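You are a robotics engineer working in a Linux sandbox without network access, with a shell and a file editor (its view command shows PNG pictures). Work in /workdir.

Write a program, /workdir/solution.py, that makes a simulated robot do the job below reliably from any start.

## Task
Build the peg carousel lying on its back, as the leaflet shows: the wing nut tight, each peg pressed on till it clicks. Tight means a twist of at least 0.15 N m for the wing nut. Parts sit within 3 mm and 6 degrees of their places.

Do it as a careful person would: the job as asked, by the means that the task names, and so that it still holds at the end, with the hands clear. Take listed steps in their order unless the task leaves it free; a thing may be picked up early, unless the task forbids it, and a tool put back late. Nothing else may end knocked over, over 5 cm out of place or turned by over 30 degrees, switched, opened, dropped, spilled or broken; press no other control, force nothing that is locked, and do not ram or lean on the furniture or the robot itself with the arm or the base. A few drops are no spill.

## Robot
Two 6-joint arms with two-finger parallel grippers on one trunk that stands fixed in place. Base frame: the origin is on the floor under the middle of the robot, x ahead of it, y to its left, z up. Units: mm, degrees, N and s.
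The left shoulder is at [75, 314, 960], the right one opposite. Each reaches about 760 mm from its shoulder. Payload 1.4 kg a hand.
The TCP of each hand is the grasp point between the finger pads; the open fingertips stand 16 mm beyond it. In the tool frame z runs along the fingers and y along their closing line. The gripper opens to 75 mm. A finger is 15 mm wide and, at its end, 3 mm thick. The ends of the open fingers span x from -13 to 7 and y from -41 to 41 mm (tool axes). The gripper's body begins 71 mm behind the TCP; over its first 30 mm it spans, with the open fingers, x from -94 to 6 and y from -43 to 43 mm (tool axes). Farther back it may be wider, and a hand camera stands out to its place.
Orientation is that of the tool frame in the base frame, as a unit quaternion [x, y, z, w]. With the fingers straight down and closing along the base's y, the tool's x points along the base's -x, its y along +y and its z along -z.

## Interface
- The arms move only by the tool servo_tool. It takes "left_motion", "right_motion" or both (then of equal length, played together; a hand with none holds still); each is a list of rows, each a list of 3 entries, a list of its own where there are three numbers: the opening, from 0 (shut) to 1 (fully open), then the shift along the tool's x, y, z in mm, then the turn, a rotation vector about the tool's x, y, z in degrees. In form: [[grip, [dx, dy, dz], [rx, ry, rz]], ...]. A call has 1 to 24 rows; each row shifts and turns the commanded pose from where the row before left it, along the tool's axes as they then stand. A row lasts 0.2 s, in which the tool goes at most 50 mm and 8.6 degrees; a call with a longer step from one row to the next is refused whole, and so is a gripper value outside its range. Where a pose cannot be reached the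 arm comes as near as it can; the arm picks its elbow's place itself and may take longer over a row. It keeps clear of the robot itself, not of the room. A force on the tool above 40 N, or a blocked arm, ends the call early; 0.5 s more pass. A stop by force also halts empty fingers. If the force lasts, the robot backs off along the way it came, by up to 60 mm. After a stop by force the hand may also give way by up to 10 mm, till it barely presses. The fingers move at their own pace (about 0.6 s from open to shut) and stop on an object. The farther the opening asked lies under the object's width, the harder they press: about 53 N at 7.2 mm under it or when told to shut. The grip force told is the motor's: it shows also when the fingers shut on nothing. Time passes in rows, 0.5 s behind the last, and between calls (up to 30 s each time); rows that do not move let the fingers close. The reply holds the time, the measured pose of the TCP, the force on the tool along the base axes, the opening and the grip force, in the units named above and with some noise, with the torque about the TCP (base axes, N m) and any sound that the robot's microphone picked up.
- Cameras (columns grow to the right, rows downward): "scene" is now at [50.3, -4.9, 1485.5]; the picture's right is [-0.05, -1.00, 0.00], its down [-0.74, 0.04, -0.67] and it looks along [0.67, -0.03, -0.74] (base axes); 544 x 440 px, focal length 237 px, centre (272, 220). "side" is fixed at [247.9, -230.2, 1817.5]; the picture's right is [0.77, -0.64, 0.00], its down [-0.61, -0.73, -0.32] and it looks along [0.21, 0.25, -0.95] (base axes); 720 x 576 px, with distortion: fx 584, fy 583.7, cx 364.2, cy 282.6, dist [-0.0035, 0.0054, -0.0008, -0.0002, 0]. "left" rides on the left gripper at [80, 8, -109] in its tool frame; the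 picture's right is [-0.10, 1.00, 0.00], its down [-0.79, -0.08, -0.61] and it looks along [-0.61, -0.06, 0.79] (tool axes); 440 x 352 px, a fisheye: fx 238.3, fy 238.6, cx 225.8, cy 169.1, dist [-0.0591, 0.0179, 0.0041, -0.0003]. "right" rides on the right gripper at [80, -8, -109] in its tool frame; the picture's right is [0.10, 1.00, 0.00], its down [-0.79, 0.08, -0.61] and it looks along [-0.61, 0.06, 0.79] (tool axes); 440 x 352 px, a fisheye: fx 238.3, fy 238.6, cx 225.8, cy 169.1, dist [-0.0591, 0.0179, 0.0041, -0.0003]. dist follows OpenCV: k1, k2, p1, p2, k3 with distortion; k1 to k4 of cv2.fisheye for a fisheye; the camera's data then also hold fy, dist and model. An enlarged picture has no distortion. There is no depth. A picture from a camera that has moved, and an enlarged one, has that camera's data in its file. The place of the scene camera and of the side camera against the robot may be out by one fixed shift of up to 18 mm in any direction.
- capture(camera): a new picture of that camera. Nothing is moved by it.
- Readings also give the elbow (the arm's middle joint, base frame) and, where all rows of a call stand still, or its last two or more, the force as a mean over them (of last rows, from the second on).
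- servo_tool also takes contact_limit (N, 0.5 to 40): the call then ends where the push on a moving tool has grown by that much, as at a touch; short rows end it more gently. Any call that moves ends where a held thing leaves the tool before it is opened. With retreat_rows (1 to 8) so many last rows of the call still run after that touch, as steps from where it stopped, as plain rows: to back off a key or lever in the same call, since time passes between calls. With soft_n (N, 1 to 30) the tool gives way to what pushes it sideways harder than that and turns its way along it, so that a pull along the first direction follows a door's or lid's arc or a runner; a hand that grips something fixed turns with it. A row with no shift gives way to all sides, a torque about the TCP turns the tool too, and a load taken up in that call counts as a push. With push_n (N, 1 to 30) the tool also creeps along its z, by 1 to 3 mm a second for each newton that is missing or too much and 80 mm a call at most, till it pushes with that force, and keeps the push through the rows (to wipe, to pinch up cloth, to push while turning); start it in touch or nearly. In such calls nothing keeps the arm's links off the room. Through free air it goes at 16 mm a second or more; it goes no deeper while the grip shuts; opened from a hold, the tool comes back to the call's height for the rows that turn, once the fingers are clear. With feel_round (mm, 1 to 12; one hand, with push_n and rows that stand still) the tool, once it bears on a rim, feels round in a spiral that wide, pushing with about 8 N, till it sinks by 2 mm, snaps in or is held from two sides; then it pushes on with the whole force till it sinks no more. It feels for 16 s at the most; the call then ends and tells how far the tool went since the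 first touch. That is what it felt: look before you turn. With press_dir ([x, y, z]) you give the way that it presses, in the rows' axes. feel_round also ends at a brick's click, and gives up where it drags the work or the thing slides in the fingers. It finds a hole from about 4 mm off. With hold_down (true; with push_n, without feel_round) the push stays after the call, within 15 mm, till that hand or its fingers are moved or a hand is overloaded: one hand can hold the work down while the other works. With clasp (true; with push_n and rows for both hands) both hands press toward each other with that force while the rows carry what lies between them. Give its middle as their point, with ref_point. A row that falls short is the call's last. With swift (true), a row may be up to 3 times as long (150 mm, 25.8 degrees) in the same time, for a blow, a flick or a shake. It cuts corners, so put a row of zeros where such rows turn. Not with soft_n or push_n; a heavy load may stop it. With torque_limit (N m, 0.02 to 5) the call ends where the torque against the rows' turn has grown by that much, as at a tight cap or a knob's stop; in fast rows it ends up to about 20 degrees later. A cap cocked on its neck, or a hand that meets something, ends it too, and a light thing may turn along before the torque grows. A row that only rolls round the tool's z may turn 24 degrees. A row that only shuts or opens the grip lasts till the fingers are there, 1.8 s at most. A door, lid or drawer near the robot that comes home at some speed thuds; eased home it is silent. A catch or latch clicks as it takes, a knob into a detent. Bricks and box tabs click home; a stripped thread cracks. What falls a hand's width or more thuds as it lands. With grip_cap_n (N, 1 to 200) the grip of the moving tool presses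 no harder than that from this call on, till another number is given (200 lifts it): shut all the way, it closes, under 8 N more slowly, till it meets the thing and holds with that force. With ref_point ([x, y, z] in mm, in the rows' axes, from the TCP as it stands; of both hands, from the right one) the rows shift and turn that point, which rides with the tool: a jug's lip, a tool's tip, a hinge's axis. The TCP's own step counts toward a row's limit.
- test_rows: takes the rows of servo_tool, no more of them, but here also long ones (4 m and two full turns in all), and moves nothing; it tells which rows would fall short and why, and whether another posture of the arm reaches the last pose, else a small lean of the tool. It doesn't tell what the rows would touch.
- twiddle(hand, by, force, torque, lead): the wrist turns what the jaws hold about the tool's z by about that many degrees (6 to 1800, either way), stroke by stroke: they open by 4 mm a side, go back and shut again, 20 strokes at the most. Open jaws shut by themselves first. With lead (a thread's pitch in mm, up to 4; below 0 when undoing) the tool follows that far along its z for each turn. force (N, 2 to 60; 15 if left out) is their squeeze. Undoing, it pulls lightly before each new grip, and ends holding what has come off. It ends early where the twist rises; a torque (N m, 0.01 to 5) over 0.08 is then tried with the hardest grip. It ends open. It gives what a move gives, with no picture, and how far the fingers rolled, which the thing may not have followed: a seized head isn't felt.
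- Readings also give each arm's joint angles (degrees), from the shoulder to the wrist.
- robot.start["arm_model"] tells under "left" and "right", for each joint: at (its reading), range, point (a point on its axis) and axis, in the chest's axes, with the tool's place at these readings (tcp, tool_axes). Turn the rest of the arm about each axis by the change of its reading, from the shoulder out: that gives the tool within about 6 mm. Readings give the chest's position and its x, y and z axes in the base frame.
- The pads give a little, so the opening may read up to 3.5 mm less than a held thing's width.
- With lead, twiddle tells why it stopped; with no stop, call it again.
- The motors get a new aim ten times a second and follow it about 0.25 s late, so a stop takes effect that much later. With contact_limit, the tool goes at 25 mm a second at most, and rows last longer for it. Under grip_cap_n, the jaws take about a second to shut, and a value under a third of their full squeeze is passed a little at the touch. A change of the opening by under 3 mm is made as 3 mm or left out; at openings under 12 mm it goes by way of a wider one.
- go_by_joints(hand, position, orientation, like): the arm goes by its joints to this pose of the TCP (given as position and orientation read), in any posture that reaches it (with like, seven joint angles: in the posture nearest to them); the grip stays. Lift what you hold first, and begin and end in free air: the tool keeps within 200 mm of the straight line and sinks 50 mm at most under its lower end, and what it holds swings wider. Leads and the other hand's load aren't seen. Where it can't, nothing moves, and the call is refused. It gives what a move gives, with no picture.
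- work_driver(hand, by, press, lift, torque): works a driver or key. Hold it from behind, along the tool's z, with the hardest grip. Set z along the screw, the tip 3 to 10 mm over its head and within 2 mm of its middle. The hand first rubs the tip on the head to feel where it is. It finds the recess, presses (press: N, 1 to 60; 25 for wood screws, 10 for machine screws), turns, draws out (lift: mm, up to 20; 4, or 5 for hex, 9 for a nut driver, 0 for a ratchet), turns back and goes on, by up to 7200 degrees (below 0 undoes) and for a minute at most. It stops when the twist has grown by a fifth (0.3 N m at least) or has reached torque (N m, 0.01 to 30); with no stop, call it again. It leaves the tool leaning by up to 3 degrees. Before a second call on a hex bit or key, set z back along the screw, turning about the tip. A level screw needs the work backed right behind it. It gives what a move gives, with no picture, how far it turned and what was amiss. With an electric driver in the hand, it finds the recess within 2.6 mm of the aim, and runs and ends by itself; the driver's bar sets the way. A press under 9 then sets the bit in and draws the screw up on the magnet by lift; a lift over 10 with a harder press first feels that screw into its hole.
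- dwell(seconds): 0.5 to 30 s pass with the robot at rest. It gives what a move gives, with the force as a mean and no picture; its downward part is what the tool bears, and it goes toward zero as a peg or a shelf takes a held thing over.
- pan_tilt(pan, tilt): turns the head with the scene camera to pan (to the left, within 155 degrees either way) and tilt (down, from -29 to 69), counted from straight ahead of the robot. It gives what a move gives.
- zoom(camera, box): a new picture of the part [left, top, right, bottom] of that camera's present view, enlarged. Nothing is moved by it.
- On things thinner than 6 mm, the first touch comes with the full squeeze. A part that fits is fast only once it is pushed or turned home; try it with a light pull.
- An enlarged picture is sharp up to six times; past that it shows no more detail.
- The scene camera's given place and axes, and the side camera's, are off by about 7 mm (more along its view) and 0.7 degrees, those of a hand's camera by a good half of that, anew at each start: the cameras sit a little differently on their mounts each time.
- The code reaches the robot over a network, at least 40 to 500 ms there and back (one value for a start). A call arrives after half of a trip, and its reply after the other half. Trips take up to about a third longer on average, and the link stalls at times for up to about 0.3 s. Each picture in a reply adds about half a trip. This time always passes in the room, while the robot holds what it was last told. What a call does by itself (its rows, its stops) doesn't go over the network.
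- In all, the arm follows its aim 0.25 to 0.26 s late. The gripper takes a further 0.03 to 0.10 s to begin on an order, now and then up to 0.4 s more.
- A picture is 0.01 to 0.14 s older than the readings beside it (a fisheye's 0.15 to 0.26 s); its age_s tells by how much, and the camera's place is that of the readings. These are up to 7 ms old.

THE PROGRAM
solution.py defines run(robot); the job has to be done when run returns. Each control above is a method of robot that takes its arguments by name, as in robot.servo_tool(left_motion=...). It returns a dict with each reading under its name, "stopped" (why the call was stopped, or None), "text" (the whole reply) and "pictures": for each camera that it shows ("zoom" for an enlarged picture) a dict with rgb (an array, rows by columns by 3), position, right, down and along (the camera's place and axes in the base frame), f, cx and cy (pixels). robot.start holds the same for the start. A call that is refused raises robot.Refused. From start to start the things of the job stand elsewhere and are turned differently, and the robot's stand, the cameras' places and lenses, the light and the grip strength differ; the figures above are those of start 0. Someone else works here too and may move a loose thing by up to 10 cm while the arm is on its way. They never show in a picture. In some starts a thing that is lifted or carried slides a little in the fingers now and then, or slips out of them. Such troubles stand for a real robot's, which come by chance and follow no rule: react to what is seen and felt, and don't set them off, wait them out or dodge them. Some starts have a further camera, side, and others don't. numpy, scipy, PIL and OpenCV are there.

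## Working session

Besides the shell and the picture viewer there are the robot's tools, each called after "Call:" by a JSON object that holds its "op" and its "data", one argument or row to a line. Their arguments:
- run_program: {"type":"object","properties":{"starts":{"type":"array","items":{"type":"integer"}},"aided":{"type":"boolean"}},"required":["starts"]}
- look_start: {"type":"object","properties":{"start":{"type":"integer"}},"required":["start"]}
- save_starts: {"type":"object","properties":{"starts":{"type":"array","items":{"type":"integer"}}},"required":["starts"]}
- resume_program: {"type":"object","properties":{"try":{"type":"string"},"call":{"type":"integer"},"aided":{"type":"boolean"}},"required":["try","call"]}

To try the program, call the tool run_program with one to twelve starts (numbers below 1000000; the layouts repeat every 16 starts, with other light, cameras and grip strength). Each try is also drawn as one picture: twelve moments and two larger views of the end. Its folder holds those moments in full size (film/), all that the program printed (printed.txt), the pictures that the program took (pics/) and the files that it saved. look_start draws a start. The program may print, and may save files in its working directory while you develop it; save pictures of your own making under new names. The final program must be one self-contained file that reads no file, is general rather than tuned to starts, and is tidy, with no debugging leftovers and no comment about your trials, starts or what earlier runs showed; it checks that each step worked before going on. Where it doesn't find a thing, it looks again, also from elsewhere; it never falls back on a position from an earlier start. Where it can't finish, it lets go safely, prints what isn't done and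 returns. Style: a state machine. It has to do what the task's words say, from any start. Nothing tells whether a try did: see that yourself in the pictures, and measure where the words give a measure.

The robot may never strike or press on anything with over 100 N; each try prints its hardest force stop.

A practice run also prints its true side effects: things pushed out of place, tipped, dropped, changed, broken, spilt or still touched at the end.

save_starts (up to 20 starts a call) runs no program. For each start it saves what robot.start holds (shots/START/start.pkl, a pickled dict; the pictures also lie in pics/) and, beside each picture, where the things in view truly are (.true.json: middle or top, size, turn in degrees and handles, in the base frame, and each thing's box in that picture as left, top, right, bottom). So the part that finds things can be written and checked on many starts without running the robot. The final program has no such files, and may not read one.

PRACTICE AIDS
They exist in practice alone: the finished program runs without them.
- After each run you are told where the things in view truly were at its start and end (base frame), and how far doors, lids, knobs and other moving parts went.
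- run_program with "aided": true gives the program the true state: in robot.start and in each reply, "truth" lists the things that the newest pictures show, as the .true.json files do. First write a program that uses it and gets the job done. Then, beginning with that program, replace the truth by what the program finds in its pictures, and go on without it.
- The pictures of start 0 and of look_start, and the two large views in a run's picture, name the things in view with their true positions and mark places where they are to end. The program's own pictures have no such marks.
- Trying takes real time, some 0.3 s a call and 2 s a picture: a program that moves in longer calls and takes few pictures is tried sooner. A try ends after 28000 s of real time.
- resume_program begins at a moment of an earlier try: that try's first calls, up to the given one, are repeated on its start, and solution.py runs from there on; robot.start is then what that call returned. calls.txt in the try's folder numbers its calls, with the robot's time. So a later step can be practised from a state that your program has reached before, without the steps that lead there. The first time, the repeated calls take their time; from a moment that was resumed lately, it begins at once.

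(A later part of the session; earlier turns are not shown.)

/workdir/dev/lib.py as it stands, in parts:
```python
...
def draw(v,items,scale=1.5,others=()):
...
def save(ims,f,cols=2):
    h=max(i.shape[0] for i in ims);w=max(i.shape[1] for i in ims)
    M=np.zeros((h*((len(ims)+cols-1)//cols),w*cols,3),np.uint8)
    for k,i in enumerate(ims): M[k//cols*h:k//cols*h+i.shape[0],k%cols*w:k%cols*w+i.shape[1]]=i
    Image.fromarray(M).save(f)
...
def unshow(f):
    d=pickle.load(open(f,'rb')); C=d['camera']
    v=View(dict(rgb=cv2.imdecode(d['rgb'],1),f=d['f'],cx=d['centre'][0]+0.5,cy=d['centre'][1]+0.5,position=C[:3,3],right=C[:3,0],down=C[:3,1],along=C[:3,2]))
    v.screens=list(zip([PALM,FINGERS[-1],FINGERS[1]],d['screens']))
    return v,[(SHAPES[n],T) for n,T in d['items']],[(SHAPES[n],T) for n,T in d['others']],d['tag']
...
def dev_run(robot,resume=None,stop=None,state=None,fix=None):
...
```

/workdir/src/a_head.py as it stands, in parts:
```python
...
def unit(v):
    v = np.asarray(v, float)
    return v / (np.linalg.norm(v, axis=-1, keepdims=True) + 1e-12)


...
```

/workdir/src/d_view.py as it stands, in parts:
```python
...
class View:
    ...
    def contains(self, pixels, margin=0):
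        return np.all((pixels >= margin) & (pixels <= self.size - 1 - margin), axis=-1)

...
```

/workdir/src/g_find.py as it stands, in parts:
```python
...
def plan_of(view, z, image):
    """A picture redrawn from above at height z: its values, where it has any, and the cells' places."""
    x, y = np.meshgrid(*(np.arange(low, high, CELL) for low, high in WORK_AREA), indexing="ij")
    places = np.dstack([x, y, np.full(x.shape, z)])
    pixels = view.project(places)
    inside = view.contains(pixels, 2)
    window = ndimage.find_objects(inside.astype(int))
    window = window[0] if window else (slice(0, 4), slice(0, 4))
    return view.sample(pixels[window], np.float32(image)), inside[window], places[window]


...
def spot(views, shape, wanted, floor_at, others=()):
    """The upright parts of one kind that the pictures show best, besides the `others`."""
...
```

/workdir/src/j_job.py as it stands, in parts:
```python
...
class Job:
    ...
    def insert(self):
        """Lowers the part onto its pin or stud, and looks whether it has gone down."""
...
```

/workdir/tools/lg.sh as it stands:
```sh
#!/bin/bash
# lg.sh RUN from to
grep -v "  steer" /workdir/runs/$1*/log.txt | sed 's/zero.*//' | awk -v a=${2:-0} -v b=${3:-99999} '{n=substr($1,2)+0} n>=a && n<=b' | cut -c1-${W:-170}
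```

Call:
{"op": "run_program", "data": {
  "starts": [64,71],
  "aided": true
}}

```text
start 64: the program ran to its end; ended at 79 s after 38 calls; force stops 0; side effects: none; picture: runs/036_start64/film.png
truly, at the start (base frame, mm): carousel hub middle [474.0, 116.0, 761.0], turned 79.0 degrees; carousel arm middle [414.0, 337.0, 758.0], turned -95.0 degrees; carousel arm middle [457.0, 334.0, 758.0], turned -95.0 degrees; carousel arm middle [500.0, 330.0, 758.0], turned -95.0 degrees; carousel arm middle [543.0, 326.0, 758.0], turned -95.0 degrees; carousel arm middle [586.0, 323.0, 758.0], turned -95.0 degrees; carousel arm middle [629.0, 319.0, 758.0], turned -95.0 degrees; locking disc middle [623.0, -159.0, 749.0], turned -91.0 degrees; swivel peg middle [463.0, -133.0, 781.0], turned -91.0 degrees; swivel peg middle [462.0, -208.0, 781.0], turned -91.0 degrees; swivel peg middle [462.0, -283.0, 781.0], turned -91.0 degrees; swivel peg middle [533.0, -133.0, 781.0], turned -91.0 degrees; swivel peg middle [532.0, -208.0, 781.0], turned -91.0 degrees; swivel peg middle [532.0, -283.0, 781.0], turned -91.0 degrees; wing nut middle [622.0, -264.0, 755.0], turned -91.0 degrees; peg tray middle [547.0, -209.0, 746.0], turned -91.0 degrees
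truly, at the end (base frame, mm): carousel hub middle [474.0, 116.0, 761.0], turned 79.0 degrees; carousel arm middle [414.0, 337.0, 758.0], turned -95.0 degrees; carousel arm middle [457.0, 334.0, 758.0], turned -95.0 degrees; carousel arm middle [500.0, 330.0, 758.0], turned -95.0 degrees; carousel arm middle [543.0, 326.0, 758.0], turned -95.0 degrees; carousel arm middle [586.0, 323.0, 758.0], turned -95.0 degrees; carousel arm middle [629.0, 319.0, 758.0], turned -95.0 degrees; locking disc middle [623.0, -159.0, 749.0], turned -91.0 degrees; swivel peg middle [463.0, -133.0, 781.0], turned -91.0 degrees; swivel peg middle [462.0, -208.0, 781.0], turned -91.0 degrees; swivel peg middle [462.0, -283.0, 781.0], turned -91.0 degrees; swivel peg middle [533.0, -133.0, 781.0], turned -91.0 degrees; swivel peg middle [532.0, -208.0, 781.0], turned -91.0 degrees; swivel peg middle [532.0, -283.0, 781.0], turned -91.0 degrees; wing nut middle [622.0, -264.0, 755.0], turned -91.0 degrees; arm tray middle [521.0, 328.0, 746.0], turned -95.0 degrees
hub [513.7  96.7] 134.2132597084226 [515.3 117.9] 139.0412548187206
hub [490.8 107. ] 137.21162540312625 [515.3 117.9] 139.0412548187206
hub [504.4 120.2] 137.44540777704512 [515.3 117.9] 139.0412548187206
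hub [504.5 121.1] 137.3827733165978 [515.3 117.9] 139.0412548187206
peg [42, 24, 25, 6, 26, 20]
disc [339]
wing nut [34]
arm [14, 15, 23, 18, 24, 24]
real 45 s, cpu 21 s

start 71: the program ran to its end; ended at 69 s after 39 calls; force stops 0; side effects: none; picture: runs/036_start71/film.png
truly, at the start (base frame, mm): carousel hub middle [427.0, -163.0, 761.0], turned 138.0 degrees; carousel arm middle [271.0, 167.0, 758.0], turned -97.0 degrees; carousel arm middle [314.0, 162.0, 758.0], turned -97.0 degrees; carousel arm middle [357.0, 157.0, 758.0], turned -97.0 degrees; carousel arm middle [400.0, 152.0, 758.0], turned -97.0 degrees; carousel arm middle [442.0, 146.0, 758.0], turned -97.0 degrees; carousel arm middle [485.0, 141.0, 758.0], turned -97.0 degrees; locking disc middle [450.0, -370.0, 749.0], turned -90.0 degrees; swivel peg middle [290.0, -345.0, 781.0], turned -90.0 degrees; swivel peg middle [290.0, -420.0, 781.0], turned -90.0 degrees; swivel peg middle [290.0, -495.0, 781.0], turned -90.0 degrees; swivel peg middle [360.0, -345.0, 781.0], turned -90.0 degrees; swivel peg middle [360.0, -420.0, 781.0], turned -90.0 degrees; swivel peg middle [360.0, -495.0, 781.0], turned -90.0 degrees; wing nut middle [450.0, -475.0, 755.0], turned -90.0 degrees; peg tray middle [375.0, -420.0, 746.0], turned -90.0 degrees
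truly, at the end (base frame, mm): carousel hub middle [427.0, -163.0, 761.0], turned 138.0 degrees; carousel arm middle [271.0, 167.0, 758.0], turned -97.0 degrees; carousel arm middle [314.0, 162.0, 758.0], turned -97.0 degrees; carousel arm middle [357.0, 157.0, 758.0], turned -97.0 degrees; carousel arm middle [400.0, 152.0, 758.0], turned -97.0 degrees; carousel arm middle [442.0, 146.0, 758.0], turned -97.0 degrees; carousel arm middle [485.0, 141.0, 758.0], turned -97.0 degrees; locking disc middle [450.0, -370.0, 749.0], turned -90.0 degrees; swivel peg middle [290.0, -345.0, 781.0], turned -90.0 degrees; swivel peg middle [290.0, -420.0, 781.0], turned -90.0 degrees; swivel peg middle [290.0, -495.0, 781.0], turned -90.0 degrees; swivel peg middle [360.0, -345.0, 781.0], turned -90.0 degrees; swivel peg middle [360.0, -420.0, 781.0], turned -90.0 degrees; swivel peg middle [360.0, -495.0, 781.0], turned -90.0 degrees; wing nut middle [450.0, -475.0, 755.0], turned -90.0 degrees; peg tray middle [375.0, -420.0, 746.0], turned -90.0 degrees
hub [ 460.8 -123.6] -166.84949121143495 [ 464.  -117.2] -161.9949958212325
hub [ 462.7 -133. ] -166.83328773838653 [ 464.  -117.2] -161.9949958212325
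hub [ 478.1 -149. ] -166.60178722184753 [ 464.  -117.2] -161.9949958212325
peg [30, 25, 27, 22, 319]
disc [440]
wing nut [42]
arm [26, 18, 47, 16, 137, 373]
real 45 s, cpu 23 s
```

```bash
cd /workdir && cat > /tmp/t.py <<'EOF'
import sys,glob; sys.path.insert(0,'/workdir/dev')
from lib import *
views=[unshow(f)[0] for f in sorted(glob.glob('runs/036_start64/dbg_*.pkl')) if unshow(f)[3]=='close']
ims=[]
for v in views:
    f=spot([v],DISC,1,lambda p:744.)+[]; print([T[:3,3] for T in f])
    ims.append(draw(v,[(DISC,T) for T in f],0.8))
save(ims,'v/a.png',4)
EOF
python /tmp/t.py
```

```text
spot 3 [0.79]
[array([ 606.2, -165.3,  734.1])]
spot 3 []
[]
spot 3 [0.89]
[array([722.7, 178.7, 742.6])]
spot 3 []
[]
spot 3 []
[]
spot 3 []
[]
spot 3 []
[]
spot 3 [0.75]
[array([ 629.5, -155.4,  745.9])]
```

View /workdir/v/a.png

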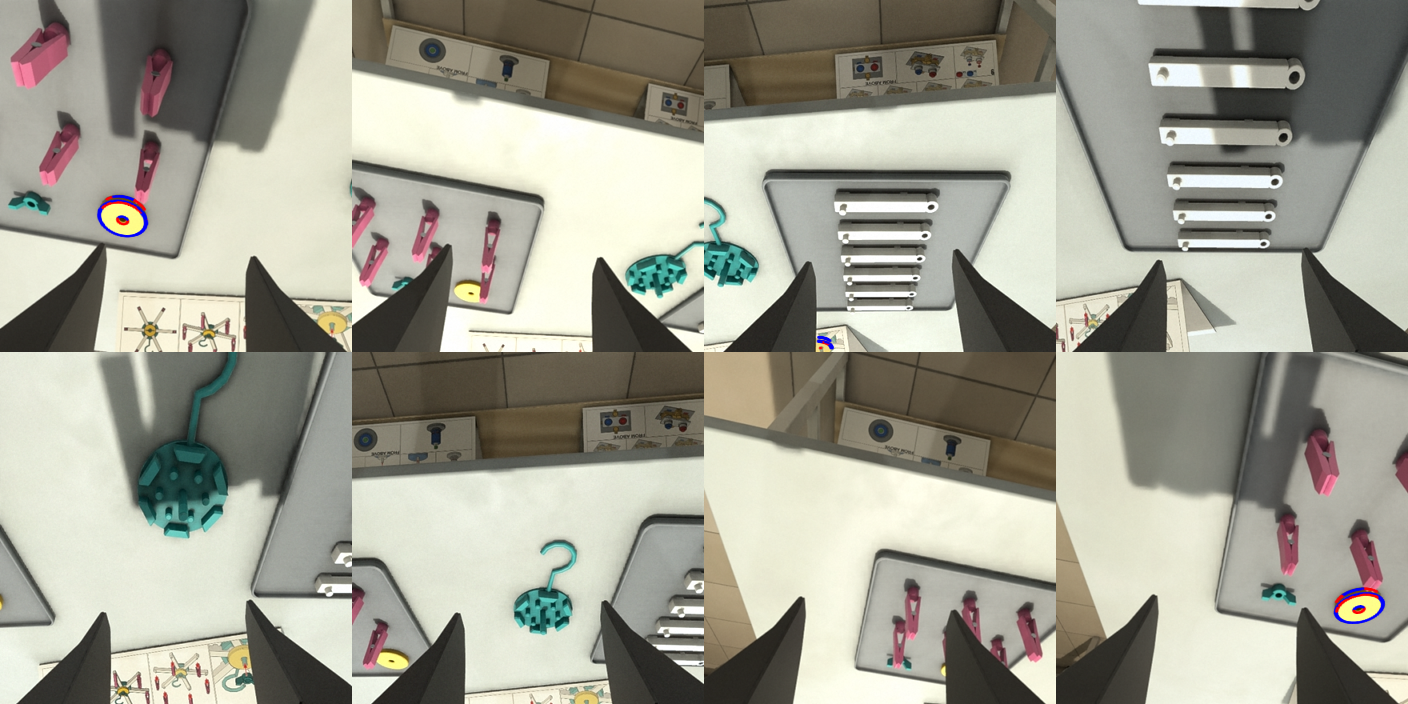

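```bash
cd /workdir && python - <<'EOF'
import sys; sys.path.insert(0,'tools'); from ed import *
sub('src/g_find.py','''    inside = view.contains(pixels, 2)
''','''    steep = unit(view.camera[:3, 3] - places)[..., 2] > 0.6
    inside = view.contains(pixels, 2) & steep
''')
EOF
python /tmp/t.py | tr '\n' ' '; cat > solution.py <<'EOF'
import sys; sys.path.insert(0,'/workdir/dev')
from lib import *
def run(robot):
    dev_run(robot)
EOF
cp solution.py /tmp/plain.py
```

```text
spot 3 [0.79] [array([ 606.2, -165.3,  734.1])] spot 3 [] [] spot 3 [] [] spot 3 [] [] spot 3 [] [] spot 3 [] [] spot 3 [] [] spot 3 [0.75] [array([ 629.5, -155.4,  745.9])] 
```

Call:
{"op": "run_program", "data": {
  "starts": [64,67,68,70,71,72,73,74,75,76,77,79],
  "aided": true
}}

```text
start 64: the program ran to its end; ended at 1561 s after 815 calls; force stops 0; side effects: none; picture: runs/037_start64/film.png
truly, at the start (base frame, mm): carousel hub middle [474.0, 116.0, 761.0], turned 79.0 degrees; carousel arm middle [414.0, 337.0, 758.0], turned -95.0 degrees; carousel arm middle [457.0, 334.0, 758.0], turned -95.0 degrees; carousel arm middle [500.0, 330.0, 758.0], turned -95.0 degrees; carousel arm middle [543.0, 326.0, 758.0], turned -95.0 degrees; carousel arm middle [586.0, 323.0, 758.0], turned -95.0 degrees; carousel arm middle [629.0, 319.0, 758.0], turned -95.0 degrees; locking disc middle [623.0, -159.0, 749.0], turned -91.0 degrees; swivel peg middle [463.0, -133.0, 781.0], turned -91.0 degrees; swivel peg middle [462.0, -208.0, 781.0], turned -91.0 degrees; swivel peg middle [462.0, -283.0, 781.0], turned -91.0 degrees; swivel peg middle [533.0, -133.0, 781.0], turned -91.0 degrees; swivel peg middle [532.0, -208.0, 781.0], turned -91.0 degrees; swivel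 peg middle [532.0, -283.0, 781.0], turned -91.0 degrees; wing nut middle [622.0, -264.0, 755.0], turned -91.0 degrees; peg tray middle [547.0, -209.0, 746.0], turned -91.0 degrees
truly, at the end (base frame, mm): carousel hub middle [425.0, 35.0, 761.0], turned 152.0 degrees; carousel arm middle [438.0, 137.0, 754.0], turned 95.0 degrees; carousel arm middle [445.0, -1.0, 754.0], turned -87.0 degrees; carousel arm middle [384.0, 29.0, 754.0], turned -146.0 degrees; carousel arm middle [380.0, 99.0, 754.0], turned 155.0 degrees; carousel arm middle [500.0, 106.0, 754.0], turned 35.0 degrees; carousel arm middle [504.0, 37.0, 754.0], turned -26.0 degrees; locking disc middle [442.0, 67.0, 763.0], turned 114.0 degrees; swivel peg middle [538.0, 133.0, 795.0], turned 35.0 degrees; swivel peg middle [434.0, 184.0, 795.0], turned 97.0 degrees; swivel peg middle [346.0, 3.0, 795.0], turned 34.0 degrees; swivel peg middle [504.0, -108.0, 751.0], turned -122.0 degrees; swivel peg middle [506.0, -214.0, 751.0], turned -68.0 degrees; swivel peg middle [548.0, -317.0, 758.0], turned -91.0 degrees; wing nut middle [443.0, 68.0, 779.0], turned -16.0 degrees; arm tray middle [522.0, 329.0, 746.0], turned -95.0 degrees
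fetch: a part is not where it was seen before
fetch: no peg is to be had
fetch: no peg is to be had
fetch: no peg is to be had
fetch: no peg is to be had
Not done: peg, peg, peg
real 995 s, cpu 66 s

start 67: the program ran to its end; ended at 1448 s after 845 calls; force stops 0; side effects: none; picture: runs/037_start67/film.png
truly, at the start (base frame, mm): carousel hub middle [525.0, 50.0, 761.0], turned 180.0 degrees; carousel arm middle [417.0, 357.0, 758.0], turned -88.0 degrees; carousel arm middle [460.0, 358.0, 758.0], turned -88.0 degrees; carousel arm middle [503.0, 360.0, 758.0], turned -88.0 degrees; carousel arm middle [546.0, 362.0, 758.0], turned -88.0 degrees; carousel arm middle [589.0, 364.0, 758.0], turned -88.0 degrees; carousel arm middle [632.0, 365.0, 758.0], turned -88.0 degrees; locking disc middle [588.0, -211.0, 749.0], turned -89.0 degrees; swivel peg middle [427.0, -189.0, 781.0], turned -89.0 degrees; swivel peg middle [429.0, -264.0, 781.0], turned -89.0 degrees; swivel peg middle [430.0, -339.0, 781.0], turned -89.0 degrees; swivel peg middle [497.0, -188.0, 781.0], turned -89.0 degrees; swivel peg middle [499.0, -263.0, 781.0], turned -89.0 degrees; swivel peg middle [500.0, -338.0, 781.0], turned -89.0 degrees; wing nut middle [590.0, -316.0, 755.0], turned -89.0 degrees; peg tray middle [514.0, -262.0, 746.0], turned -89.0 degrees
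truly, at the end (base frame, mm): carousel hub middle [406.0, -8.0, 761.0], turned 127.0 degrees; carousel arm middle [407.0, -49.0, 754.0], turned -114.0 degrees; carousel arm middle [366.0, 6.0, 754.0], turned -173.0 degrees; carousel arm middle [459.0, 80.0, 754.0], turned 70.0 degrees; carousel arm middle [391.0, 69.0, 754.0], turned 130.0 degrees; carousel arm middle [503.0, 26.0, 754.0], turned 10.0 degrees; carousel arm middle [478.0, -39.0, 754.0], turned -50.0 degrees; locking disc middle [435.0, 14.0, 763.0], turned 116.0 degrees; swivel peg middle [549.0, 34.0, 795.0], turned 11.0 degrees; swivel peg middle [475.0, 124.0, 795.0], turned -110.0 degrees; swivel peg middle [361.0, 105.0, 795.0], turned 130.0 degrees; swivel peg middle [388.0, -92.0, 795.0], turned 67.0 degrees; swivel peg middle [319.0, -1.0, 795.0], turned -172.0 degrees; swivel peg middle [508.0, -75.0, 795.0], turned -49.0 degrees; wing nut middle [435.0, 15.0, 779.0], turned -35.0 degrees; arm tray middle [529.0, 363.0, 746.0], turned -88.0 degrees
The carousel is built.
real 971 s, cpu 51 s

start 68: the program ran to its end; ended at 1640 s after 933 calls; force stops 0; side effects: none; picture: runs/037_start68/film.png
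truly, at the start (base frame, mm): carousel hub middle [621.0, -77.0, 761.0], turned -98.0 degrees; carousel arm middle [417.0, 230.0, 758.0], turned -90.0 degrees; carousel arm middle [460.0, 230.0, 758.0], turned -90.0 degrees; carousel arm middle [503.0, 230.0, 758.0], turned -90.0 degrees; carousel arm middle [546.0, 230.0, 758.0], turned -90.0 degrees; carousel arm middle [589.0, 230.0, 758.0], turned -90.0 degrees; carousel arm middle [632.0, 230.0, 758.0], turned -90.0 degrees; locking disc middle [600.0, -320.0, 749.0], turned -90.0 degrees; swivel peg middle [440.0, -295.0, 781.0], turned -90.0 degrees; swivel peg middle [440.0, -370.0, 781.0], turned -90.0 degrees; swivel peg middle [440.0, -445.0, 781.0], turned -90.0 degrees; swivel peg middle [510.0, -295.0, 781.0], turned -90.0 degrees; swivel peg middle [510.0, -370.0, 781.0], turned -90.0 degrees; swivel peg middle [510.0, -445.0, 781.0], turned -90.0 degrees; wing nut middle [600.0, -425.0, 755.0], turned -90.0 degrees; peg tray middle [525.0, -370.0, 746.0], turned -90.0 degrees
truly, at the end (base frame, mm): carousel hub middle [492.0, -70.0, 761.0], turned -87.0 degrees; carousel arm middle [513.0, -33.0, 754.0], turned 35.0 degrees; carousel arm middle [518.0, -102.0, 754.0], turned -24.0 degrees; carousel arm middle [461.0, -141.0, 754.0], turned -85.0 degrees; carousel arm middle [399.0, -111.0, 754.0], turned -145.0 degrees; carousel arm middle [393.0, -42.0, 754.0], turned 156.0 degrees; carousel arm middle [450.0, -4.0, 754.0], turned 96.0 degrees; locking disc middle [455.0, -72.0, 763.0], turned -134.0 degrees; swivel peg middle [552.0, -6.0, 795.0], turned -145.0 degrees; swivel peg middle [351.0, -23.0, 795.0], turned 156.0 degrees; swivel peg middle [561.0, -121.0, 795.0], turned -24.0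 degrees; swivel peg middle [361.0, -138.0, 795.0], turned 36.0 degrees; swivel peg middle [465.0, -188.0, 795.0], turned -84.0 degrees; swivel peg middle [446.0, 44.0, 795.0], turned 96.0 degrees; wing nut middle [456.0, -72.0, 779.0], turned 113.0 degrees; peg tray middle [523.0, -370.0, 746.0], turned -90.0 degrees
The carousel is built.
real 1051 s, cpu 57 s

start 70: the program ran to its end; ended at 1587 s after 964 calls; force stops 0; side effects: none; picture: runs/037_start70/film.png
truly, at the start (base frame, mm): carousel hub middle [584.0, -132.0, 761.0], turned -67.0 degrees; carousel arm middle [415.0, 192.0, 758.0], turned -89.0 degrees; carousel arm middle [458.0, 193.0, 758.0], turned -89.0 degrees; carousel arm middle [501.0, 193.0, 758.0], turned -89.0 degrees; carousel arm middle [544.0, 194.0, 758.0], turned -89.0 degrees; carousel arm middle [587.0, 194.0, 758.0], turned -89.0 degrees; carousel arm middle [630.0, 195.0, 758.0], turned -89.0 degrees; locking disc middle [576.0, -353.0, 749.0], turned -85.0 degrees; swivel peg middle [414.0, -342.0, 781.0], turned -85.0 degrees; swivel peg middle [421.0, -417.0, 781.0], turned -85.0 degrees; swivel peg middle [427.0, -491.0, 781.0], turned -85.0 degrees; swivel peg middle [484.0, -336.0, 781.0], turned -85.0 degrees; swivel peg middle [491.0, -410.0, 781.0], turned -85.0 degrees; swivel peg middle [497.0, -485.0, 781.0], turned -85.0 degrees; wing nut middle [585.0, -457.0, 755.0], turned -85.0 degrees; peg tray middle [506.0, -409.0, 746.0], turned -85.0 degrees
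truly, at the end (base frame, mm): carousel hub middle [498.0, -93.0, 761.0], turned -60.0 degrees; carousel arm middle [499.0, -51.0, 754.0], turned 63.0 degrees; carousel arm middle [536.0, -109.0, 754.0], turned 3.0 degrees; carousel arm middle [503.0, -170.0, 754.0], turned -57.0 degrees; carousel arm middle [434.0, -172.0, 754.0], turned -117.0 degrees; carousel arm middle [398.0, -114.0, 754.0], turned -177.0 degrees; carousel arm middle [430.0, -53.0, 754.0], turned 123.0 degrees; locking disc middle [466.0, -111.0, 763.0], turned 54.0 degrees; swivel peg middle [351.0, -116.0, 795.0], turned 3.0 degrees; swivel peg middle [582.0, -107.0, 795.0], turned 3.0 degrees; swivel peg middle [404.0, -14.0, 795.0], turned -56.0 degrees; swivel peg middle [520.0, -9.0, 795.0], turned -116.0 degrees; swivel peg middle [413.0, -214.0, 795.0], turned -117.0 degrees; swivel peg middle [528.0, -209.0, 795.0], turned -57.0 degrees; wing nut middle [466.0, -112.0, 779.0], turned 137.0 degrees; peg tray middle [506.0, -409.0, 746.0], turned -85.0 degrees
The carousel is built.
real 1080 s, cpu 57 s

start 71: the program ran to its end; ended at 838 s after 566 calls; force stops 0; side effects: none; picture: runs/037_start71/film.png
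truly, at the start (base frame, mm): carousel hub middle [427.0, -163.0, 761.0], turned 138.0 degrees; carousel arm middle [271.0, 167.0, 758.0], turned -97.0 degrees; carousel arm middle [314.0, 162.0, 758.0], turned -97.0 degrees; carousel arm middle [357.0, 157.0, 758.0], turned -97.0 degrees; carousel arm middle [400.0, 152.0, 758.0], turned -97.0 degrees; carousel arm middle [442.0, 146.0, 758.0], turned -97.0 degrees; carousel arm middle [485.0, 141.0, 758.0], turned -97.0 degrees; locking disc middle [450.0, -370.0, 749.0], turned -90.0 degrees; swivel peg middle [290.0, -345.0, 781.0], turned -90.0 degrees; swivel peg middle [290.0, -420.0, 781.0], turned -90.0 degrees; swivel peg middle [290.0, -495.0, 781.0], turned -90.0 degrees; swivel peg middle [360.0, -345.0, 781.0], turned -90.0 degrees; swivel peg middle [360.0, -420.0, 781.0], turned -90.0 degrees; swivel peg middle [360.0, -495.0, 781.0], turned -90.0 degrees; wing nut middle [450.0, -475.0, 755.0], turned -90.0 degrees; peg tray middle [375.0, -420.0, 746.0], turned -90.0 degrees
truly, at the end (base frame, mm): carousel hub middle [226.0, -58.0, 761.0], turned 9.0 degrees; carousel arm middle [210.0, -160.0, 754.0], turned -107.0 degrees; carousel arm middle [301.0, -84.0, 754.0], turned 8.0 degrees; carousel arm middle [190.0, -40.0, 753.0], turned 127.0 degrees; carousel arm middle [259.0, -30.0, 754.0], turned 67.0 degrees; carousel arm middle [278.0, -147.0, 754.0], turned -47.0 degrees; carousel arm middle [164.0, -108.0, 752.0], turned -168.0 degrees; locking disc middle [233.0, -94.0, 766.0], turned -40.0 degrees; swivel peg middle [290.0, -345.0, 781.0], turned -90.0 degrees; swivel peg middle [290.0, -420.0, 781.0], turned -90.0 degrees; swivel peg middle [290.0, -495.0, 781.0], turned -90.0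 degrees; swivel peg middle [360.0, -345.0, 781.0], turned -90.0 degrees; swivel peg middle [360.0, -420.0, 781.0], turned -90.0 degrees; swivel peg middle [360.0, -495.0, 781.0], turned -90.0 degrees; wing nut middle [232.0, -95.0, 784.0], turned 147.0 degrees; peg tray middle [375.0, -420.0, 746.0], turned -90.0 degrees
screw: a part is not where it was seen before
screw: a part is not where it was seen before
screw: it found no way there; nothing moved
reach_nut: a part is not where it was seen before
Not done: arm, arm, peg, peg, peg, peg, peg, peg, tightening the wing nut
real 530 s, cpu 52 s

start 72: the program ran to its end; ended at 1710 s after 921 calls; force stops 0; side effects: none; picture: runs/037_start72/film.png
truly, at the start (base frame, mm): carousel hub middle [422.0, 72.0, 761.0], turned 85.0 degrees; carousel arm middle [318.0, 397.0, 758.0], turned -98.0 degrees; carousel arm middle [361.0, 391.0, 758.0], turned -98.0 degrees; carousel arm middle [403.0, 384.0, 758.0], turned -98.0 degrees; carousel arm middle [446.0, 378.0, 758.0], turned -98.0 degrees; carousel arm middle [488.0, 372.0, 758.0], turned -98.0 degrees; carousel arm middle [531.0, 366.0, 758.0], turned -98.0 degrees; locking disc middle [493.0, -170.0, 749.0], turned -93.0 degrees; swivel peg middle [335.0, -138.0, 781.0], turned -93.0 degrees; swivel peg middle [331.0, -213.0, 781.0], turned -93.0 degrees; swivel peg middle [328.0, -288.0, 781.0], turned -93.0 degrees; swivel peg middle [404.0, -141.0, 781.0], turned -93.0 degrees; swivel peg middle [401.0, -216.0, 781.0], turned -93.0 degrees; swivel peg middle [398.0, -291.0, 781.0], turned -93.0 degrees; wing nut middle [488.0, -275.0, 755.0], turned -93.0 degrees; arm tray middle [425.0, 382.0, 746.0], turned -98.0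 degrees
truly, at the end (base frame, mm): carousel hub middle [382.0, 33.0, 761.0], turned -153.0 degrees; carousel arm middle [426.0, 99.0, 754.0], turned 29.0 degrees; carousel arm middle [368.0, 135.0, 754.0], turned 89.0 degrees; carousel arm middle [307.0, 102.0, 754.0], turned 149.0 degrees; carousel arm middle [303.0, 35.0, 754.0], turned -154.0 degrees; carousel arm middle [364.0, -3.0, 754.0], turned -90.0 degrees; carousel arm middle [424.0, 30.0, 754.0], turned -30.0 degrees; locking disc middle [365.0, 66.0, 763.0], turned -152.0 degrees; swivel peg middle [267.0, 127.0, 795.0], turned 150.0 degrees; swivel peg middle [262.0, 15.0, 795.0], turned 27.0 degrees; swivel peg middle [363.0, -50.0, 795.0], turned -90.0 degrees; swivel peg middle [369.0, 181.0, 795.0], turned 89.0 degrees; swivel peg middle [467.0, 122.0, 795.0], turned 29.0 degrees; swivel peg middle [465.0, 6.0, 795.0], turned 149.0 degrees; wing nut middle [365.0, 66.0, 779.0], turned 46.0 degrees; arm tray middle [424.0, 382.0, 746.0], turned -98.0 degrees
shift_hub: a part is not where it was seen before
look_down: an arm is not where it was seen before
The carousel is built.
real 1083 s, cpu 59 s

start 73: the program ran to its end; ended at 1527 s after 959 calls; force stops 0; side effects: none; picture: runs/037_start73/film.png
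truly, at the start (base frame, mm): carousel hub middle [543.0, -87.0, 761.0], turned 22.0 degrees; carousel arm middle [424.0, 153.0, 758.0], turned -75.0 degrees; carousel arm middle [465.0, 165.0, 758.0], turned -75.0 degrees; carousel arm middle [507.0, 176.0, 758.0], turned -75.0 degrees; carousel arm middle [558.0, 179.0, 758.0], turned -79.0 degrees; carousel arm middle [590.0, 199.0, 758.0], turned -75.0 degrees; carousel arm middle [631.0, 211.0, 758.0], turned -75.0 degrees; locking disc middle [586.0, -301.0, 749.0], turned -86.0 degrees; swivel peg middle [424.0, -288.0, 781.0], turned -86.0 degrees; swivel peg middle [430.0, -363.0, 781.0], turned -86.0 degrees; swivel peg middle [436.0, -438.0, 781.0], turned -86.0 degrees; swivel peg middle [494.0, -283.0, 781.0], turned -86.0 degrees; swivel peg middle [500.0, -357.0, 781.0], turned -86.0 degrees; swivel peg middle [506.0, -432.0, 781.0], turned -86.0 degrees; wing nut middle [594.0, -405.0, 755.0], turned -86.0 degrees; peg tray middle [515.0, -356.0, 746.0], turned -86.0 degrees
truly, at the end (base frame, mm): carousel hub middle [500.0, -121.0, 761.0], turned -129.0 degrees; carousel arm middle [539.0, -110.0, 754.0], turned -11.0 degrees; carousel arm middle [495.0, -163.0, 754.0], turned -71.0 degrees; carousel arm middle [427.0, -152.0, 754.0], turned -130.0 degrees; carousel arm middle [403.0, -88.0, 754.0], turned 172.0 degrees; carousel arm middle [445.0, -34.0, 754.0], turned 112.0 degrees; carousel arm middle [513.0, -44.0, 754.0], turned 53.0 degrees; locking disc middle [472.0, -98.0, 763.0], turned -144.0 degrees; swivel peg middle [585.0, -119.0, 795.0], turned 170.0 degrees; swivel peg middle [428.0, 9.0, 795.0], turned -68.0 degrees; swivel peg middle [509.0, -208.0, 795.0], turned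 109.0 degrees; swivel peg middle [356.0, -82.0, 795.0], turned -8.0 degrees; swivel peg middle [398.0, -188.0, 795.0], turned -130.0 degrees; swivel peg middle [542.0, -6.0, 795.0], turned -127.0 degrees; wing nut middle [471.0, -98.0, 779.0], turned 67.0 degrees; peg tray middle [513.0, -356.0, 746.0], turned -86.0 degrees
The carousel is built.
real 1010 s, cpu 56 s

start 74: the program ran to its end; ended at 1824 s after 995 calls; force stops 1, the hardest at 40 N; side effects: none; picture: runs/037_start74/film.png
truly, at the start (base frame, mm): carousel hub middle [497.0, 2.0, 761.0], turned -159.0 degrees; carousel arm middle [314.0, 346.0, 758.0], turned -92.0 degrees; carousel arm middle [357.0, 345.0, 758.0], turned -92.0 degrees; carousel arm middle [400.0, 343.0, 758.0], turned -92.0 degrees; carousel arm middle [443.0, 341.0, 758.0], turned -92.0 degrees; carousel arm middle [486.0, 340.0, 758.0], turned -92.0 degrees; carousel arm middle [529.0, 338.0, 758.0], turned -92.0 degrees; locking disc middle [507.0, -220.0, 749.0], turned -93.0 degrees; swivel peg middle [349.0, -186.0, 781.0], turned -93.0 degrees; swivel peg middle [345.0, -261.0, 781.0], turned -93.0 degrees; swivel peg middle [341.0, -336.0, 781.0], turned -93.0 degrees; swivel peg middle [419.0, -190.0, 781.0], turned -93.0 degrees; swivel peg middle [415.0, -265.0, 781.0], turned -93.0 degrees; swivel peg middle [410.0, -340.0, 781.0], turned -93.0 degrees; wing nut middle [501.0, -325.0, 755.0], turned -93.0 degrees; arm tray middle [422.0, 342.0, 746.0], turned -92.0 degrees
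truly, at the end (base frame, mm): carousel hub middle [352.0, 68.0, 761.0], turned 22.0 degrees; carousel arm middle [303.0, 6.0, 754.0], turned -156.0 degrees; carousel arm middle [421.0, -8.0, 754.0], turned -37.0 degrees; carousel arm middle [430.0, 61.0, 754.0], turned 23.0 degrees; carousel arm middle [373.0, 102.0, 754.0], turned 85.0 degrees; carousel arm middle [310.0, 75.0, 754.0], turned 144.0 degrees; carousel arm middle [358.0, -35.0, 754.0], turned -97.0 degrees; locking disc middle [366.0, 34.0, 763.0], turned 64.0 degrees; swivel peg middle [272.0, 102.0, 795.0], turned 145.0 degrees; swivel peg middle [260.0, -14.0, 795.0], turned 23.0 degrees; swivel peg middle [378.0, 149.0, 795.0], turned 85.0 degrees; swivel peg middle [473.0, 79.0, 795.0], turned -156.0 degrees; swivel peg middle [352.0, -81.0, 795.0], turned 83.0 degrees; swivel peg middle [459.0, -36.0, 795.0], turned 143.0 degrees; wing nut middle [366.0, 34.0, 779.0], turned 40.0 degrees; arm tray middle [422.0, 342.0, 746.0], turned -92.0 degrees
look_down: the hub is not where it was seen before
align: stopped in row 3 (right hand): the force on the tool passed its limit at 40 N (the readings are from after the stop); the commanded pose is now the measured one
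The carousel is built.
real 1181 s, cpu 71 s

start 75: the program ran to its end; ended at 1416 s after 896 calls; force stops 0; side effects: none; picture: runs/037_start75/film.png
truly, at the start (base frame, mm): carousel hub middle [499.0, -86.0, 761.0], turned 128.0 degrees; carousel arm middle [417.0, 227.0, 758.0], turned -96.0 degrees; carousel arm middle [460.0, 222.0, 758.0], turned -96.0 degrees; carousel arm middle [492.0, 205.0, 758.0], turned 82.0 degrees; carousel arm middle [546.0, 213.0, 758.0], turned -96.0 degrees; carousel arm middle [588.0, 208.0, 758.0], turned -96.0 degrees; carousel arm middle [631.0, 204.0, 758.0], turned -96.0 degrees; locking disc middle [592.0, -306.0, 749.0], turned -90.0 degrees; swivel peg middle [432.0, -282.0, 781.0], turned -90.0 degrees; swivel peg middle [432.0, -357.0, 781.0], turned -90.0 degrees; swivel peg middle [433.0, -432.0, 781.0], turned -90.0 degrees; swivel peg middle [502.0, -281.0, 781.0], turned -90.0 degrees; swivel peg middle [502.0, -356.0, 781.0], turned -90.0 degrees; swivel peg middle [503.0, -431.0, 781.0], turned -90.0 degrees; wing nut middle [593.0, -411.0, 755.0], turned -90.0 degrees; peg tray middle [517.0, -356.0, 746.0], turned -90.0 degrees
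truly, at the end (base frame, mm): carousel hub middle [438.0, -98.0, 761.0], turned 138.0 degrees; carousel arm middle [448.0, -138.0, 754.0], turned -103.0 degrees; carousel arm middle [410.0, -25.0, 754.0], turned 139.0 degrees; carousel arm middle [474.0, -2.0, 754.0], turned 81.0 degrees; carousel arm middle [396.0, -91.0, 754.0], turned -164.0 degrees; carousel arm middle [527.0, -47.0, 754.0], turned 21.0 degrees; carousel arm middle [515.0, -115.0, 754.0], turned -39.0 degrees; locking disc middle [462.0, -70.0, 763.0], turned 123.0 degrees; swivel peg middle [438.0, -183.0, 795.0], turned 77.0 degrees; swivel peg middle [571.0, -30.0, 795.0], turned 21.0 degrees; swivel peg middle [351.0, -104.0, 795.0], turned -164.0 degrees; swivel peg middle [482.0, 44.0, 795.0], turned -99.0 degrees; swivel peg middle [375.0, 5.0, 795.0], turned 140.0 degrees; swivel peg middle [552.0, -144.0, 795.0], turned -38.0 degrees; wing nut middle [462.0, -70.0, 779.0], turned -17.0 degrees; peg tray middle [516.0, -356.0, 746.0], turned -90.0 degrees
The carousel is built.
real 967 s, cpu 53 s

start 76: the program ran to its end; ended at 698 s after 543 calls; force stops 0; side effects: none; picture: runs/037_start76/film.png
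truly, at the start (base frame, mm): carousel hub middle [529.0, -46.0, 761.0], turned -88.0 degrees; carousel arm middle [412.0, 195.0, 758.0], turned -58.0 degrees; carousel arm middle [448.0, 217.0, 758.0], turned -58.0 degrees; carousel arm middle [485.0, 240.0, 758.0], turned -58.0 degrees; carousel arm middle [522.0, 262.0, 758.0], turned -58.0 degrees; carousel arm middle [558.0, 285.0, 758.0], turned -58.0 degrees; carousel arm middle [595.0, 307.0, 758.0], turned -58.0 degrees; locking disc middle [573.0, -270.0, 749.0], turned -96.0 degrees; swivel peg middle [417.0, -228.0, 781.0], turned -96.0 degrees; swivel peg middle [409.0, -303.0, 781.0], turned -96.0 degrees; swivel peg middle [401.0, -377.0, 781.0], turned -96.0 degrees; swivel peg middle [486.0, -235.0, 781.0], turned -96.0 degrees; swivel peg middle [478.0, -310.0, 781.0], turned -96.0 degrees; swivel peg middle [471.0, -385.0, 781.0], turned -96.0 degrees; wing nut middle [562.0, -374.0, 755.0], turned -96.0 degrees; peg tray middle [493.0, -312.0, 746.0], turned -96.0 degrees
truly, at the end (base frame, mm): carousel hub middle [423.0, -47.0, 761.0], turned -89.0 degrees; carousel arm middle [446.0, -12.0, 754.0], turned 31.0 degrees; carousel arm middle [447.0, -81.0, 754.0], turned -28.0 degrees; carousel arm middle [487.0, 234.0, 758.0], turned -62.0 degrees; carousel arm middle [522.0, 262.0, 758.0], turned -58.0 degrees; carousel arm middle [558.0, 285.0, 758.0], turned -58.0 degrees; carousel arm middle [595.0, 307.0, 758.0], turned -58.0 degrees; locking disc middle [572.0, -271.0, 749.0], turned -95.0 degrees; swivel peg middle [415.0, -232.0, 781.0], turned -95.0 degrees; swivel peg middle [408.0, -306.0, 781.0], turned -95.0 degrees; swivel peg middle [401.0, -381.0, 781.0], turned -95.0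 degrees; swivel peg middle [485.0, -238.0, 781.0], turned -95.0 degrees; swivel peg middle [478.0, -313.0, 781.0], turned -95.0 degrees; swivel peg middle [471.0, -388.0, 781.0], turned -95.0 degrees; wing nut middle [563.0, -376.0, 755.0], turned -95.0 degrees; peg tray middle [493.0, -314.0, 746.0], turned -95.0 degrees
lift_off: the arm will not go down
lift_off: the arm will not go down
lift_off: the arm will not go down
lift_off: the arm will not go down
Not done: arm, arm, arm, arm, disc, wing nut, peg, peg, peg, peg, peg, peg, tightening the wing nut
real 460 s, cpu 47 s

start 77: the program ran to its end; ended at 1682 s after 1162 calls; force stops 1, the hardest at 40 N; side effects: none; picture: runs/037_start77/film.png
truly, at the start (base frame, mm): carousel hub middle [436.0, 59.0, 761.0], turned 0.0 degrees; carousel arm middle [316.0, 343.0, 758.0], turned -92.0 degrees; carousel arm middle [359.0, 341.0, 758.0], turned -92.0 degrees; carousel arm middle [402.0, 340.0, 758.0], turned -92.0 degrees; carousel arm middle [445.0, 338.0, 758.0], turned -92.0 degrees; carousel arm middle [488.0, 336.0, 758.0], turned -92.0 degrees; carousel arm middle [531.0, 334.0, 758.0], turned -92.0 degrees; locking disc middle [524.0, -212.0, 749.0], turned -93.0 degrees; swivel peg middle [366.0, -177.0, 781.0], turned -93.0 degrees; swivel peg middle [362.0, -252.0, 781.0], turned -93.0 degrees; swivel peg middle [357.0, -327.0, 781.0], turned -93.0 degrees; swivel peg middle [436.0, -181.0, 781.0], turned -93.0 degrees; swivel peg middle [431.0, -256.0, 781.0], turned -93.0 degrees; swivel peg middle [427.0, -331.0, 781.0], turned -93.0 degrees; wing nut middle [518.0, -316.0, 755.0], turned -93.0 degrees; peg tray middle [446.0, -257.0, 746.0], turned -93.0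 degrees
truly, at the end (base frame, mm): carousel hub middle [393.0, 32.0, 761.0], turned -105.0 degrees; carousel arm middle [291.0, 22.0, 754.0], turned -162.0 degrees; carousel arm middle [424.0, 61.0, 754.0], turned 17.0 degrees; carousel arm middle [408.0, -6.0, 754.0], turned -42.0 degrees; carousel arm middle [342.0, -26.0, 754.0], turned -102.0 degrees; carousel arm middle [307.0, 89.0, 754.0], turned 138.0 degrees; carousel arm middle [374.0, 109.0, 754.0], turned 78.0 degrees; locking disc middle [358.0, 42.0, 763.0], turned -125.0 degrees; swivel peg middle [273.0, 120.0, 795.0], turned 138.0 degrees; swivel peg middle [247.0, 7.0, 795.0], turned 17.0 degrees; swivel peg middle [444.0, -38.0, 795.0], turned 139.0 degrees; swivel peg middle [469.0, 75.0, 795.0], turned -163.0 degrees; swivel peg middle [383.0, 154.0, 795.0], turned -102.0 degrees; swivel peg middle [333.0, -71.0, 795.0], turned -102.0 degrees; wing nut middle [358.0, 42.0, 779.0], turned 103.0 degrees; arm tray middle [423.0, 339.0, 746.0], turned -92.0 degrees
fetch: a part is not where it was seen before
align: the peg will not line up
align: the peg will not line up
put_back: stopped in row 6 (right hand): the force on the tool passed its limit at 40 N (the readings are from after the stop); the commanded pose is now the measured one
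The carousel is built.
real 1373 s, cpu 75 s

start 79: the program ran to its end; ended at 1366 s after 864 calls; force stops 0; side effects: none; picture: runs/037_start79/film.png
truly, at the start (base frame, mm): carousel hub middle [474.0, -80.0, 761.0], turned -160.0 degrees; carousel arm middle [354.0, 178.0, 758.0], turned -92.0 degrees; carousel arm middle [397.0, 177.0, 758.0], turned -92.0 degrees; carousel arm middle [440.0, 175.0, 758.0], turned -92.0 degrees; carousel arm middle [483.0, 174.0, 758.0], turned -92.0 degrees; carousel arm middle [526.0, 173.0, 758.0], turned -92.0 degrees; carousel arm middle [569.0, 172.0, 758.0], turned -92.0 degrees; locking disc middle [550.0, -320.0, 749.0], turned -90.0 degrees; swivel peg middle [390.0, -295.0, 781.0], turned -90.0 degrees; swivel peg middle [390.0, -370.0, 781.0], turned -90.0 degrees; swivel peg middle [390.0, -445.0, 781.0], turned -90.0 degrees; swivel peg middle [460.0, -295.0, 781.0], turned -90.0 degrees; swivel peg middle [460.0, -370.0, 781.0], turned -90.0 degrees; swivel peg middle [460.0, -445.0, 781.0], turned -90.0 degrees; wing nut middle [550.0, -425.0, 755.0], turned -90.0 degrees; peg tray middle [475.0, -370.0, 746.0], turned -90.0 degrees
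truly, at the end (base frame, mm): carousel hub middle [401.0, -58.0, 761.0], turned 16.0 degrees; carousel arm middle [427.0, -26.0, 754.0], turned 77.0 degrees; carousel arm middle [361.0, -46.0, 754.0], turned 136.0 degrees; carousel arm middle [477.0, -74.0, 754.0], turned 16.0 degrees; carousel arm middle [462.0, -140.0, 754.0], turned -41.0 degrees; carousel arm middle [396.0, -161.0, 754.0], turned -101.0 degrees; carousel arm middle [345.0, -114.0, 754.0], turned -162.0 degrees; locking disc middle [411.0, -94.0, 763.0], turned 143.0 degrees; swivel peg middle [328.0, -13.0, 795.0], turned -44.0 degrees; swivel peg middle [387.0, -206.0, 795.0], turned 79.0 degrees; swivel peg middle [522.0, -61.0, 795.0], turned 17.0 degrees; swivel peg middle [497.0, -171.0, 795.0], turned 139.0 degrees; swivel peg middle [438.0, 19.0, 795.0], turned 78.0 degrees; swivel peg middle [301.0, -128.0, 795.0], turned 19.0 degrees; wing nut middle [411.0, -93.0, 779.0], turned -149.0 degrees; peg tray middle [474.0, -370.0, 746.0], turned -90.0 degrees
The carousel is built.
real 882 s, cpu 56 s
```

```bash
cd /workdir; grep -n -E "TROUBLE|plan peg|shift " runs/037_start64/log.txt | cut -c1-170; echo; W=170 tools/lg.sh 037_start71 300 420 | grep -v -E "STATE|held|hub fit|reset|width|grasp error"
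```

```text
16:[16] shift left [509.7 108.2] 137.29 to [441.  60.] -7.71 grasp [  0.   0. -60.]
67:[62] shift left [436.8  62. ] -6.48 to [441.  63.] 33.52 grasp [0. 0. 0.]
117:[105] shift left [438.7  61.6] 32.53 to [444.  63.] 92.53 grasp [  0.   0. -30.]
246:[210] shift left [440.3  64.2] 90.36 to [447.  63.] 90.36 grasp [  0.   0. 150.]
298:[253] shift left [440.2  65.2] 89.44 to [447.  63.] 89.44 grasp [  0.   0. 150.]
532:[574] plan peg [ 4.   inf  inf 65.2  0.   inf] [439.7  56.7] 82.06 site [438.  57.] 0.10 edge 326.00
579:[613] plan peg [inf inf inf inf inf] [444.  63.] 79.34 site [441.  60.] 16.28 edge 327.70
585:[621] shift left [440.4  61.4] 81.40 to [438.  60.] 31.40 grasp [ 3.9 -3.9 89.9]
596:[633] plan peg [inf inf inf 0.  0.3] [438.3  58.8] 32.30 site [438.  60.] 6.96 edge 323.80
651:[679] plan peg [inf inf inf 0.8] [439.4  58.7] 30.36 site [438.  60.] 9.54 edge 325.21
657:[689] TROUBLE a part is not where it was seen before
668:[699] plan peg [inf inf 75. inf] [435.1  55.3] 32.12 site [438.  63.] 64.11 edge 324.00
674:[705] shift left [439.9  58.3] 32.09 to [441.  66.] -147.91 grasp [ -0.  -0. -90.]
685:[721] plan peg [0.4 0.  1.4 inf] [443.4  68.5] -147.49 site [441.  66.] 11.25 edge 328.10
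732:[764] plan peg [0.4 1.9 inf] [444.1  70.6] -148.56 site [441.  66.] 56.60 edge 327.04
734:[764] TROUBLE no peg is to be had
745:[774] plan peg [0.1 1.  inf] [441.4  66.3] -147.58 site [438.  63.] 28.06 edge 326.00
751:[780] TROUBLE no peg is to be had
762:[790] plan peg [0.4 1.5 inf] [445.2  69.2] -147.81 site [444.  66.] 25.87 edge 330.00
768:[796] TROUBLE no peg is to be had
779:[806] plan peg [0.3 1.4 inf] [444.4  69.1] -147.85 site [441.  66.] 26.87 edge 328.00
785:[812] TROUBLE no peg is to be had

[302] sight 0.57 492 raw [-4.3  7.6  0.6] now [-4.4  7. ] -1.56 
[305] sight 0.89 312 raw [ 5.6 -9.4 -1.7] now [ 5.9 -9.3] 5.53 
[305] grasp disc [ 449.4 -370.9] 0.00 [0. 0. 0.]
[307] sight 0.91 317 raw [-0.6 -0.6 -1.1] now [-0.7 -0.4] -0.39 
[317] measure off [ 4.5  3.  91.8] [-0.2  2.6 -0.1] base 740.95 [-0.1 -1.8] TRUE [ 4.1  3.4 92.5] tilt 1 
[321] measure off [ 2.7 -1.9 31.2] [-0.2  0.2  0.4] base 741.14 [-0.7 -2.5] TRUE [ 2.5 -1.9 31.5] tilt 3 
[321] landing [-0.8 -0.2] [0.4 1.2 0.4]
[322] entered [-1.3  0.4 22.7] [-2.6 -1.6  4.1]
[325] measure off [-0.8  0.3  1.1] [ 0.2 -0.   0.6] base 740.47 [ 0.4 -0.7] TRUE [-0.1  1.1  1.6] tilt 1 
[325] force [-0.3 -0.3  2.6]
[329] released 0.80 298 [0.3 0.3 0.1] [-0.7  0.7  0.9]
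[329] plan wing nut [1.] [ 316.6 -122.3] 67.34 site [ 327. -123.] 7.32 edge 190.05
[333] sight 0.96 198 raw [ 3.6 -4.8 -2.3] now [ 3.8 -5.3] -5.71 
[333] grasp wing nut [ 451.2 -476.1] 1.00 [ -7.9  -7.9 -89.8]
[336] sight 0.97 201 raw [ 0.6  0.8 -1.6] now [0.5 0.9] -0.07 
[347] measure off [-6.5  4.7 37.9] [1.  1.2 0.5] base 740.65 [-0.4 -0.2] TRUE [-6.2  5.9 39.7] tilt 2 
[353] measure off [ 3.  -1.7 20.4] [ 0.1 -0.9  0.3] base 740.78 [-0.5 -0.4] TRUE [ 3.7  0.3 22.6] tilt 0 
[353] landing [0.3 0. ] [ 0.7 -0.   0.3]
[354] entered [-0.1  0.6 12.9] [-2.5 -1.8  3.9]
[357] measure off [ 0.  -1.2  6.7] [-0.3 -0.   0.1] base 740.92 [0.2 0.1] TRUE [0.2 0.2 8.6] tilt 1 
[357] force [0.7 1.3 1.5]
[361] released 0.81 199 [ 0.2  0.5 -0.1] [-0.5 -0.5  0.1]
[361] stroke right [15. -0.  0.] 220
[363] sight 0.68 332 raw [-3.8  1.5  0.6] now [-2.9  1.1] 0.66 
[364] sight 0.82 195 raw [-0.5  0.3 -0.3] now [-0.5  0.3] 0.07 
[368] sight 0.88 201 raw [ 4.  -1.2 -0.1] now [ 4.  -1.2] 0.03 
[373] homeward [-4.7  1.4 -0. ]
[375] twists [12.] force [ 0.6 -0.3 21.5] z 774.70
[382] sight 0.79 200 raw [-5.1 -3.1 -0. ] now [-5.1 -3.1] -0.76 
[386] homeward [0.7 3.4 0. ]
[392] twists [ 9.  8.  8. 13. 10.] force [ 2.4  0.5 21. ] z 774.66
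[399] sight 0.81 201 raw [-0.4 -1.7 -0.6] now [-0.4 -1.7] 0.29 
[403] homeward [1.4 5.4 0. ]
[410] twists [ 8.  5.  5.  8.  7. 10.] force [ 2.7 -1.1 20.2] z 774.09
[417] sight 0.79 201 raw [ 0.7  0.1 -0.7] now [0.7 0.1] -1.35 
[420] homeward [1.4 5.9 0. ]
```

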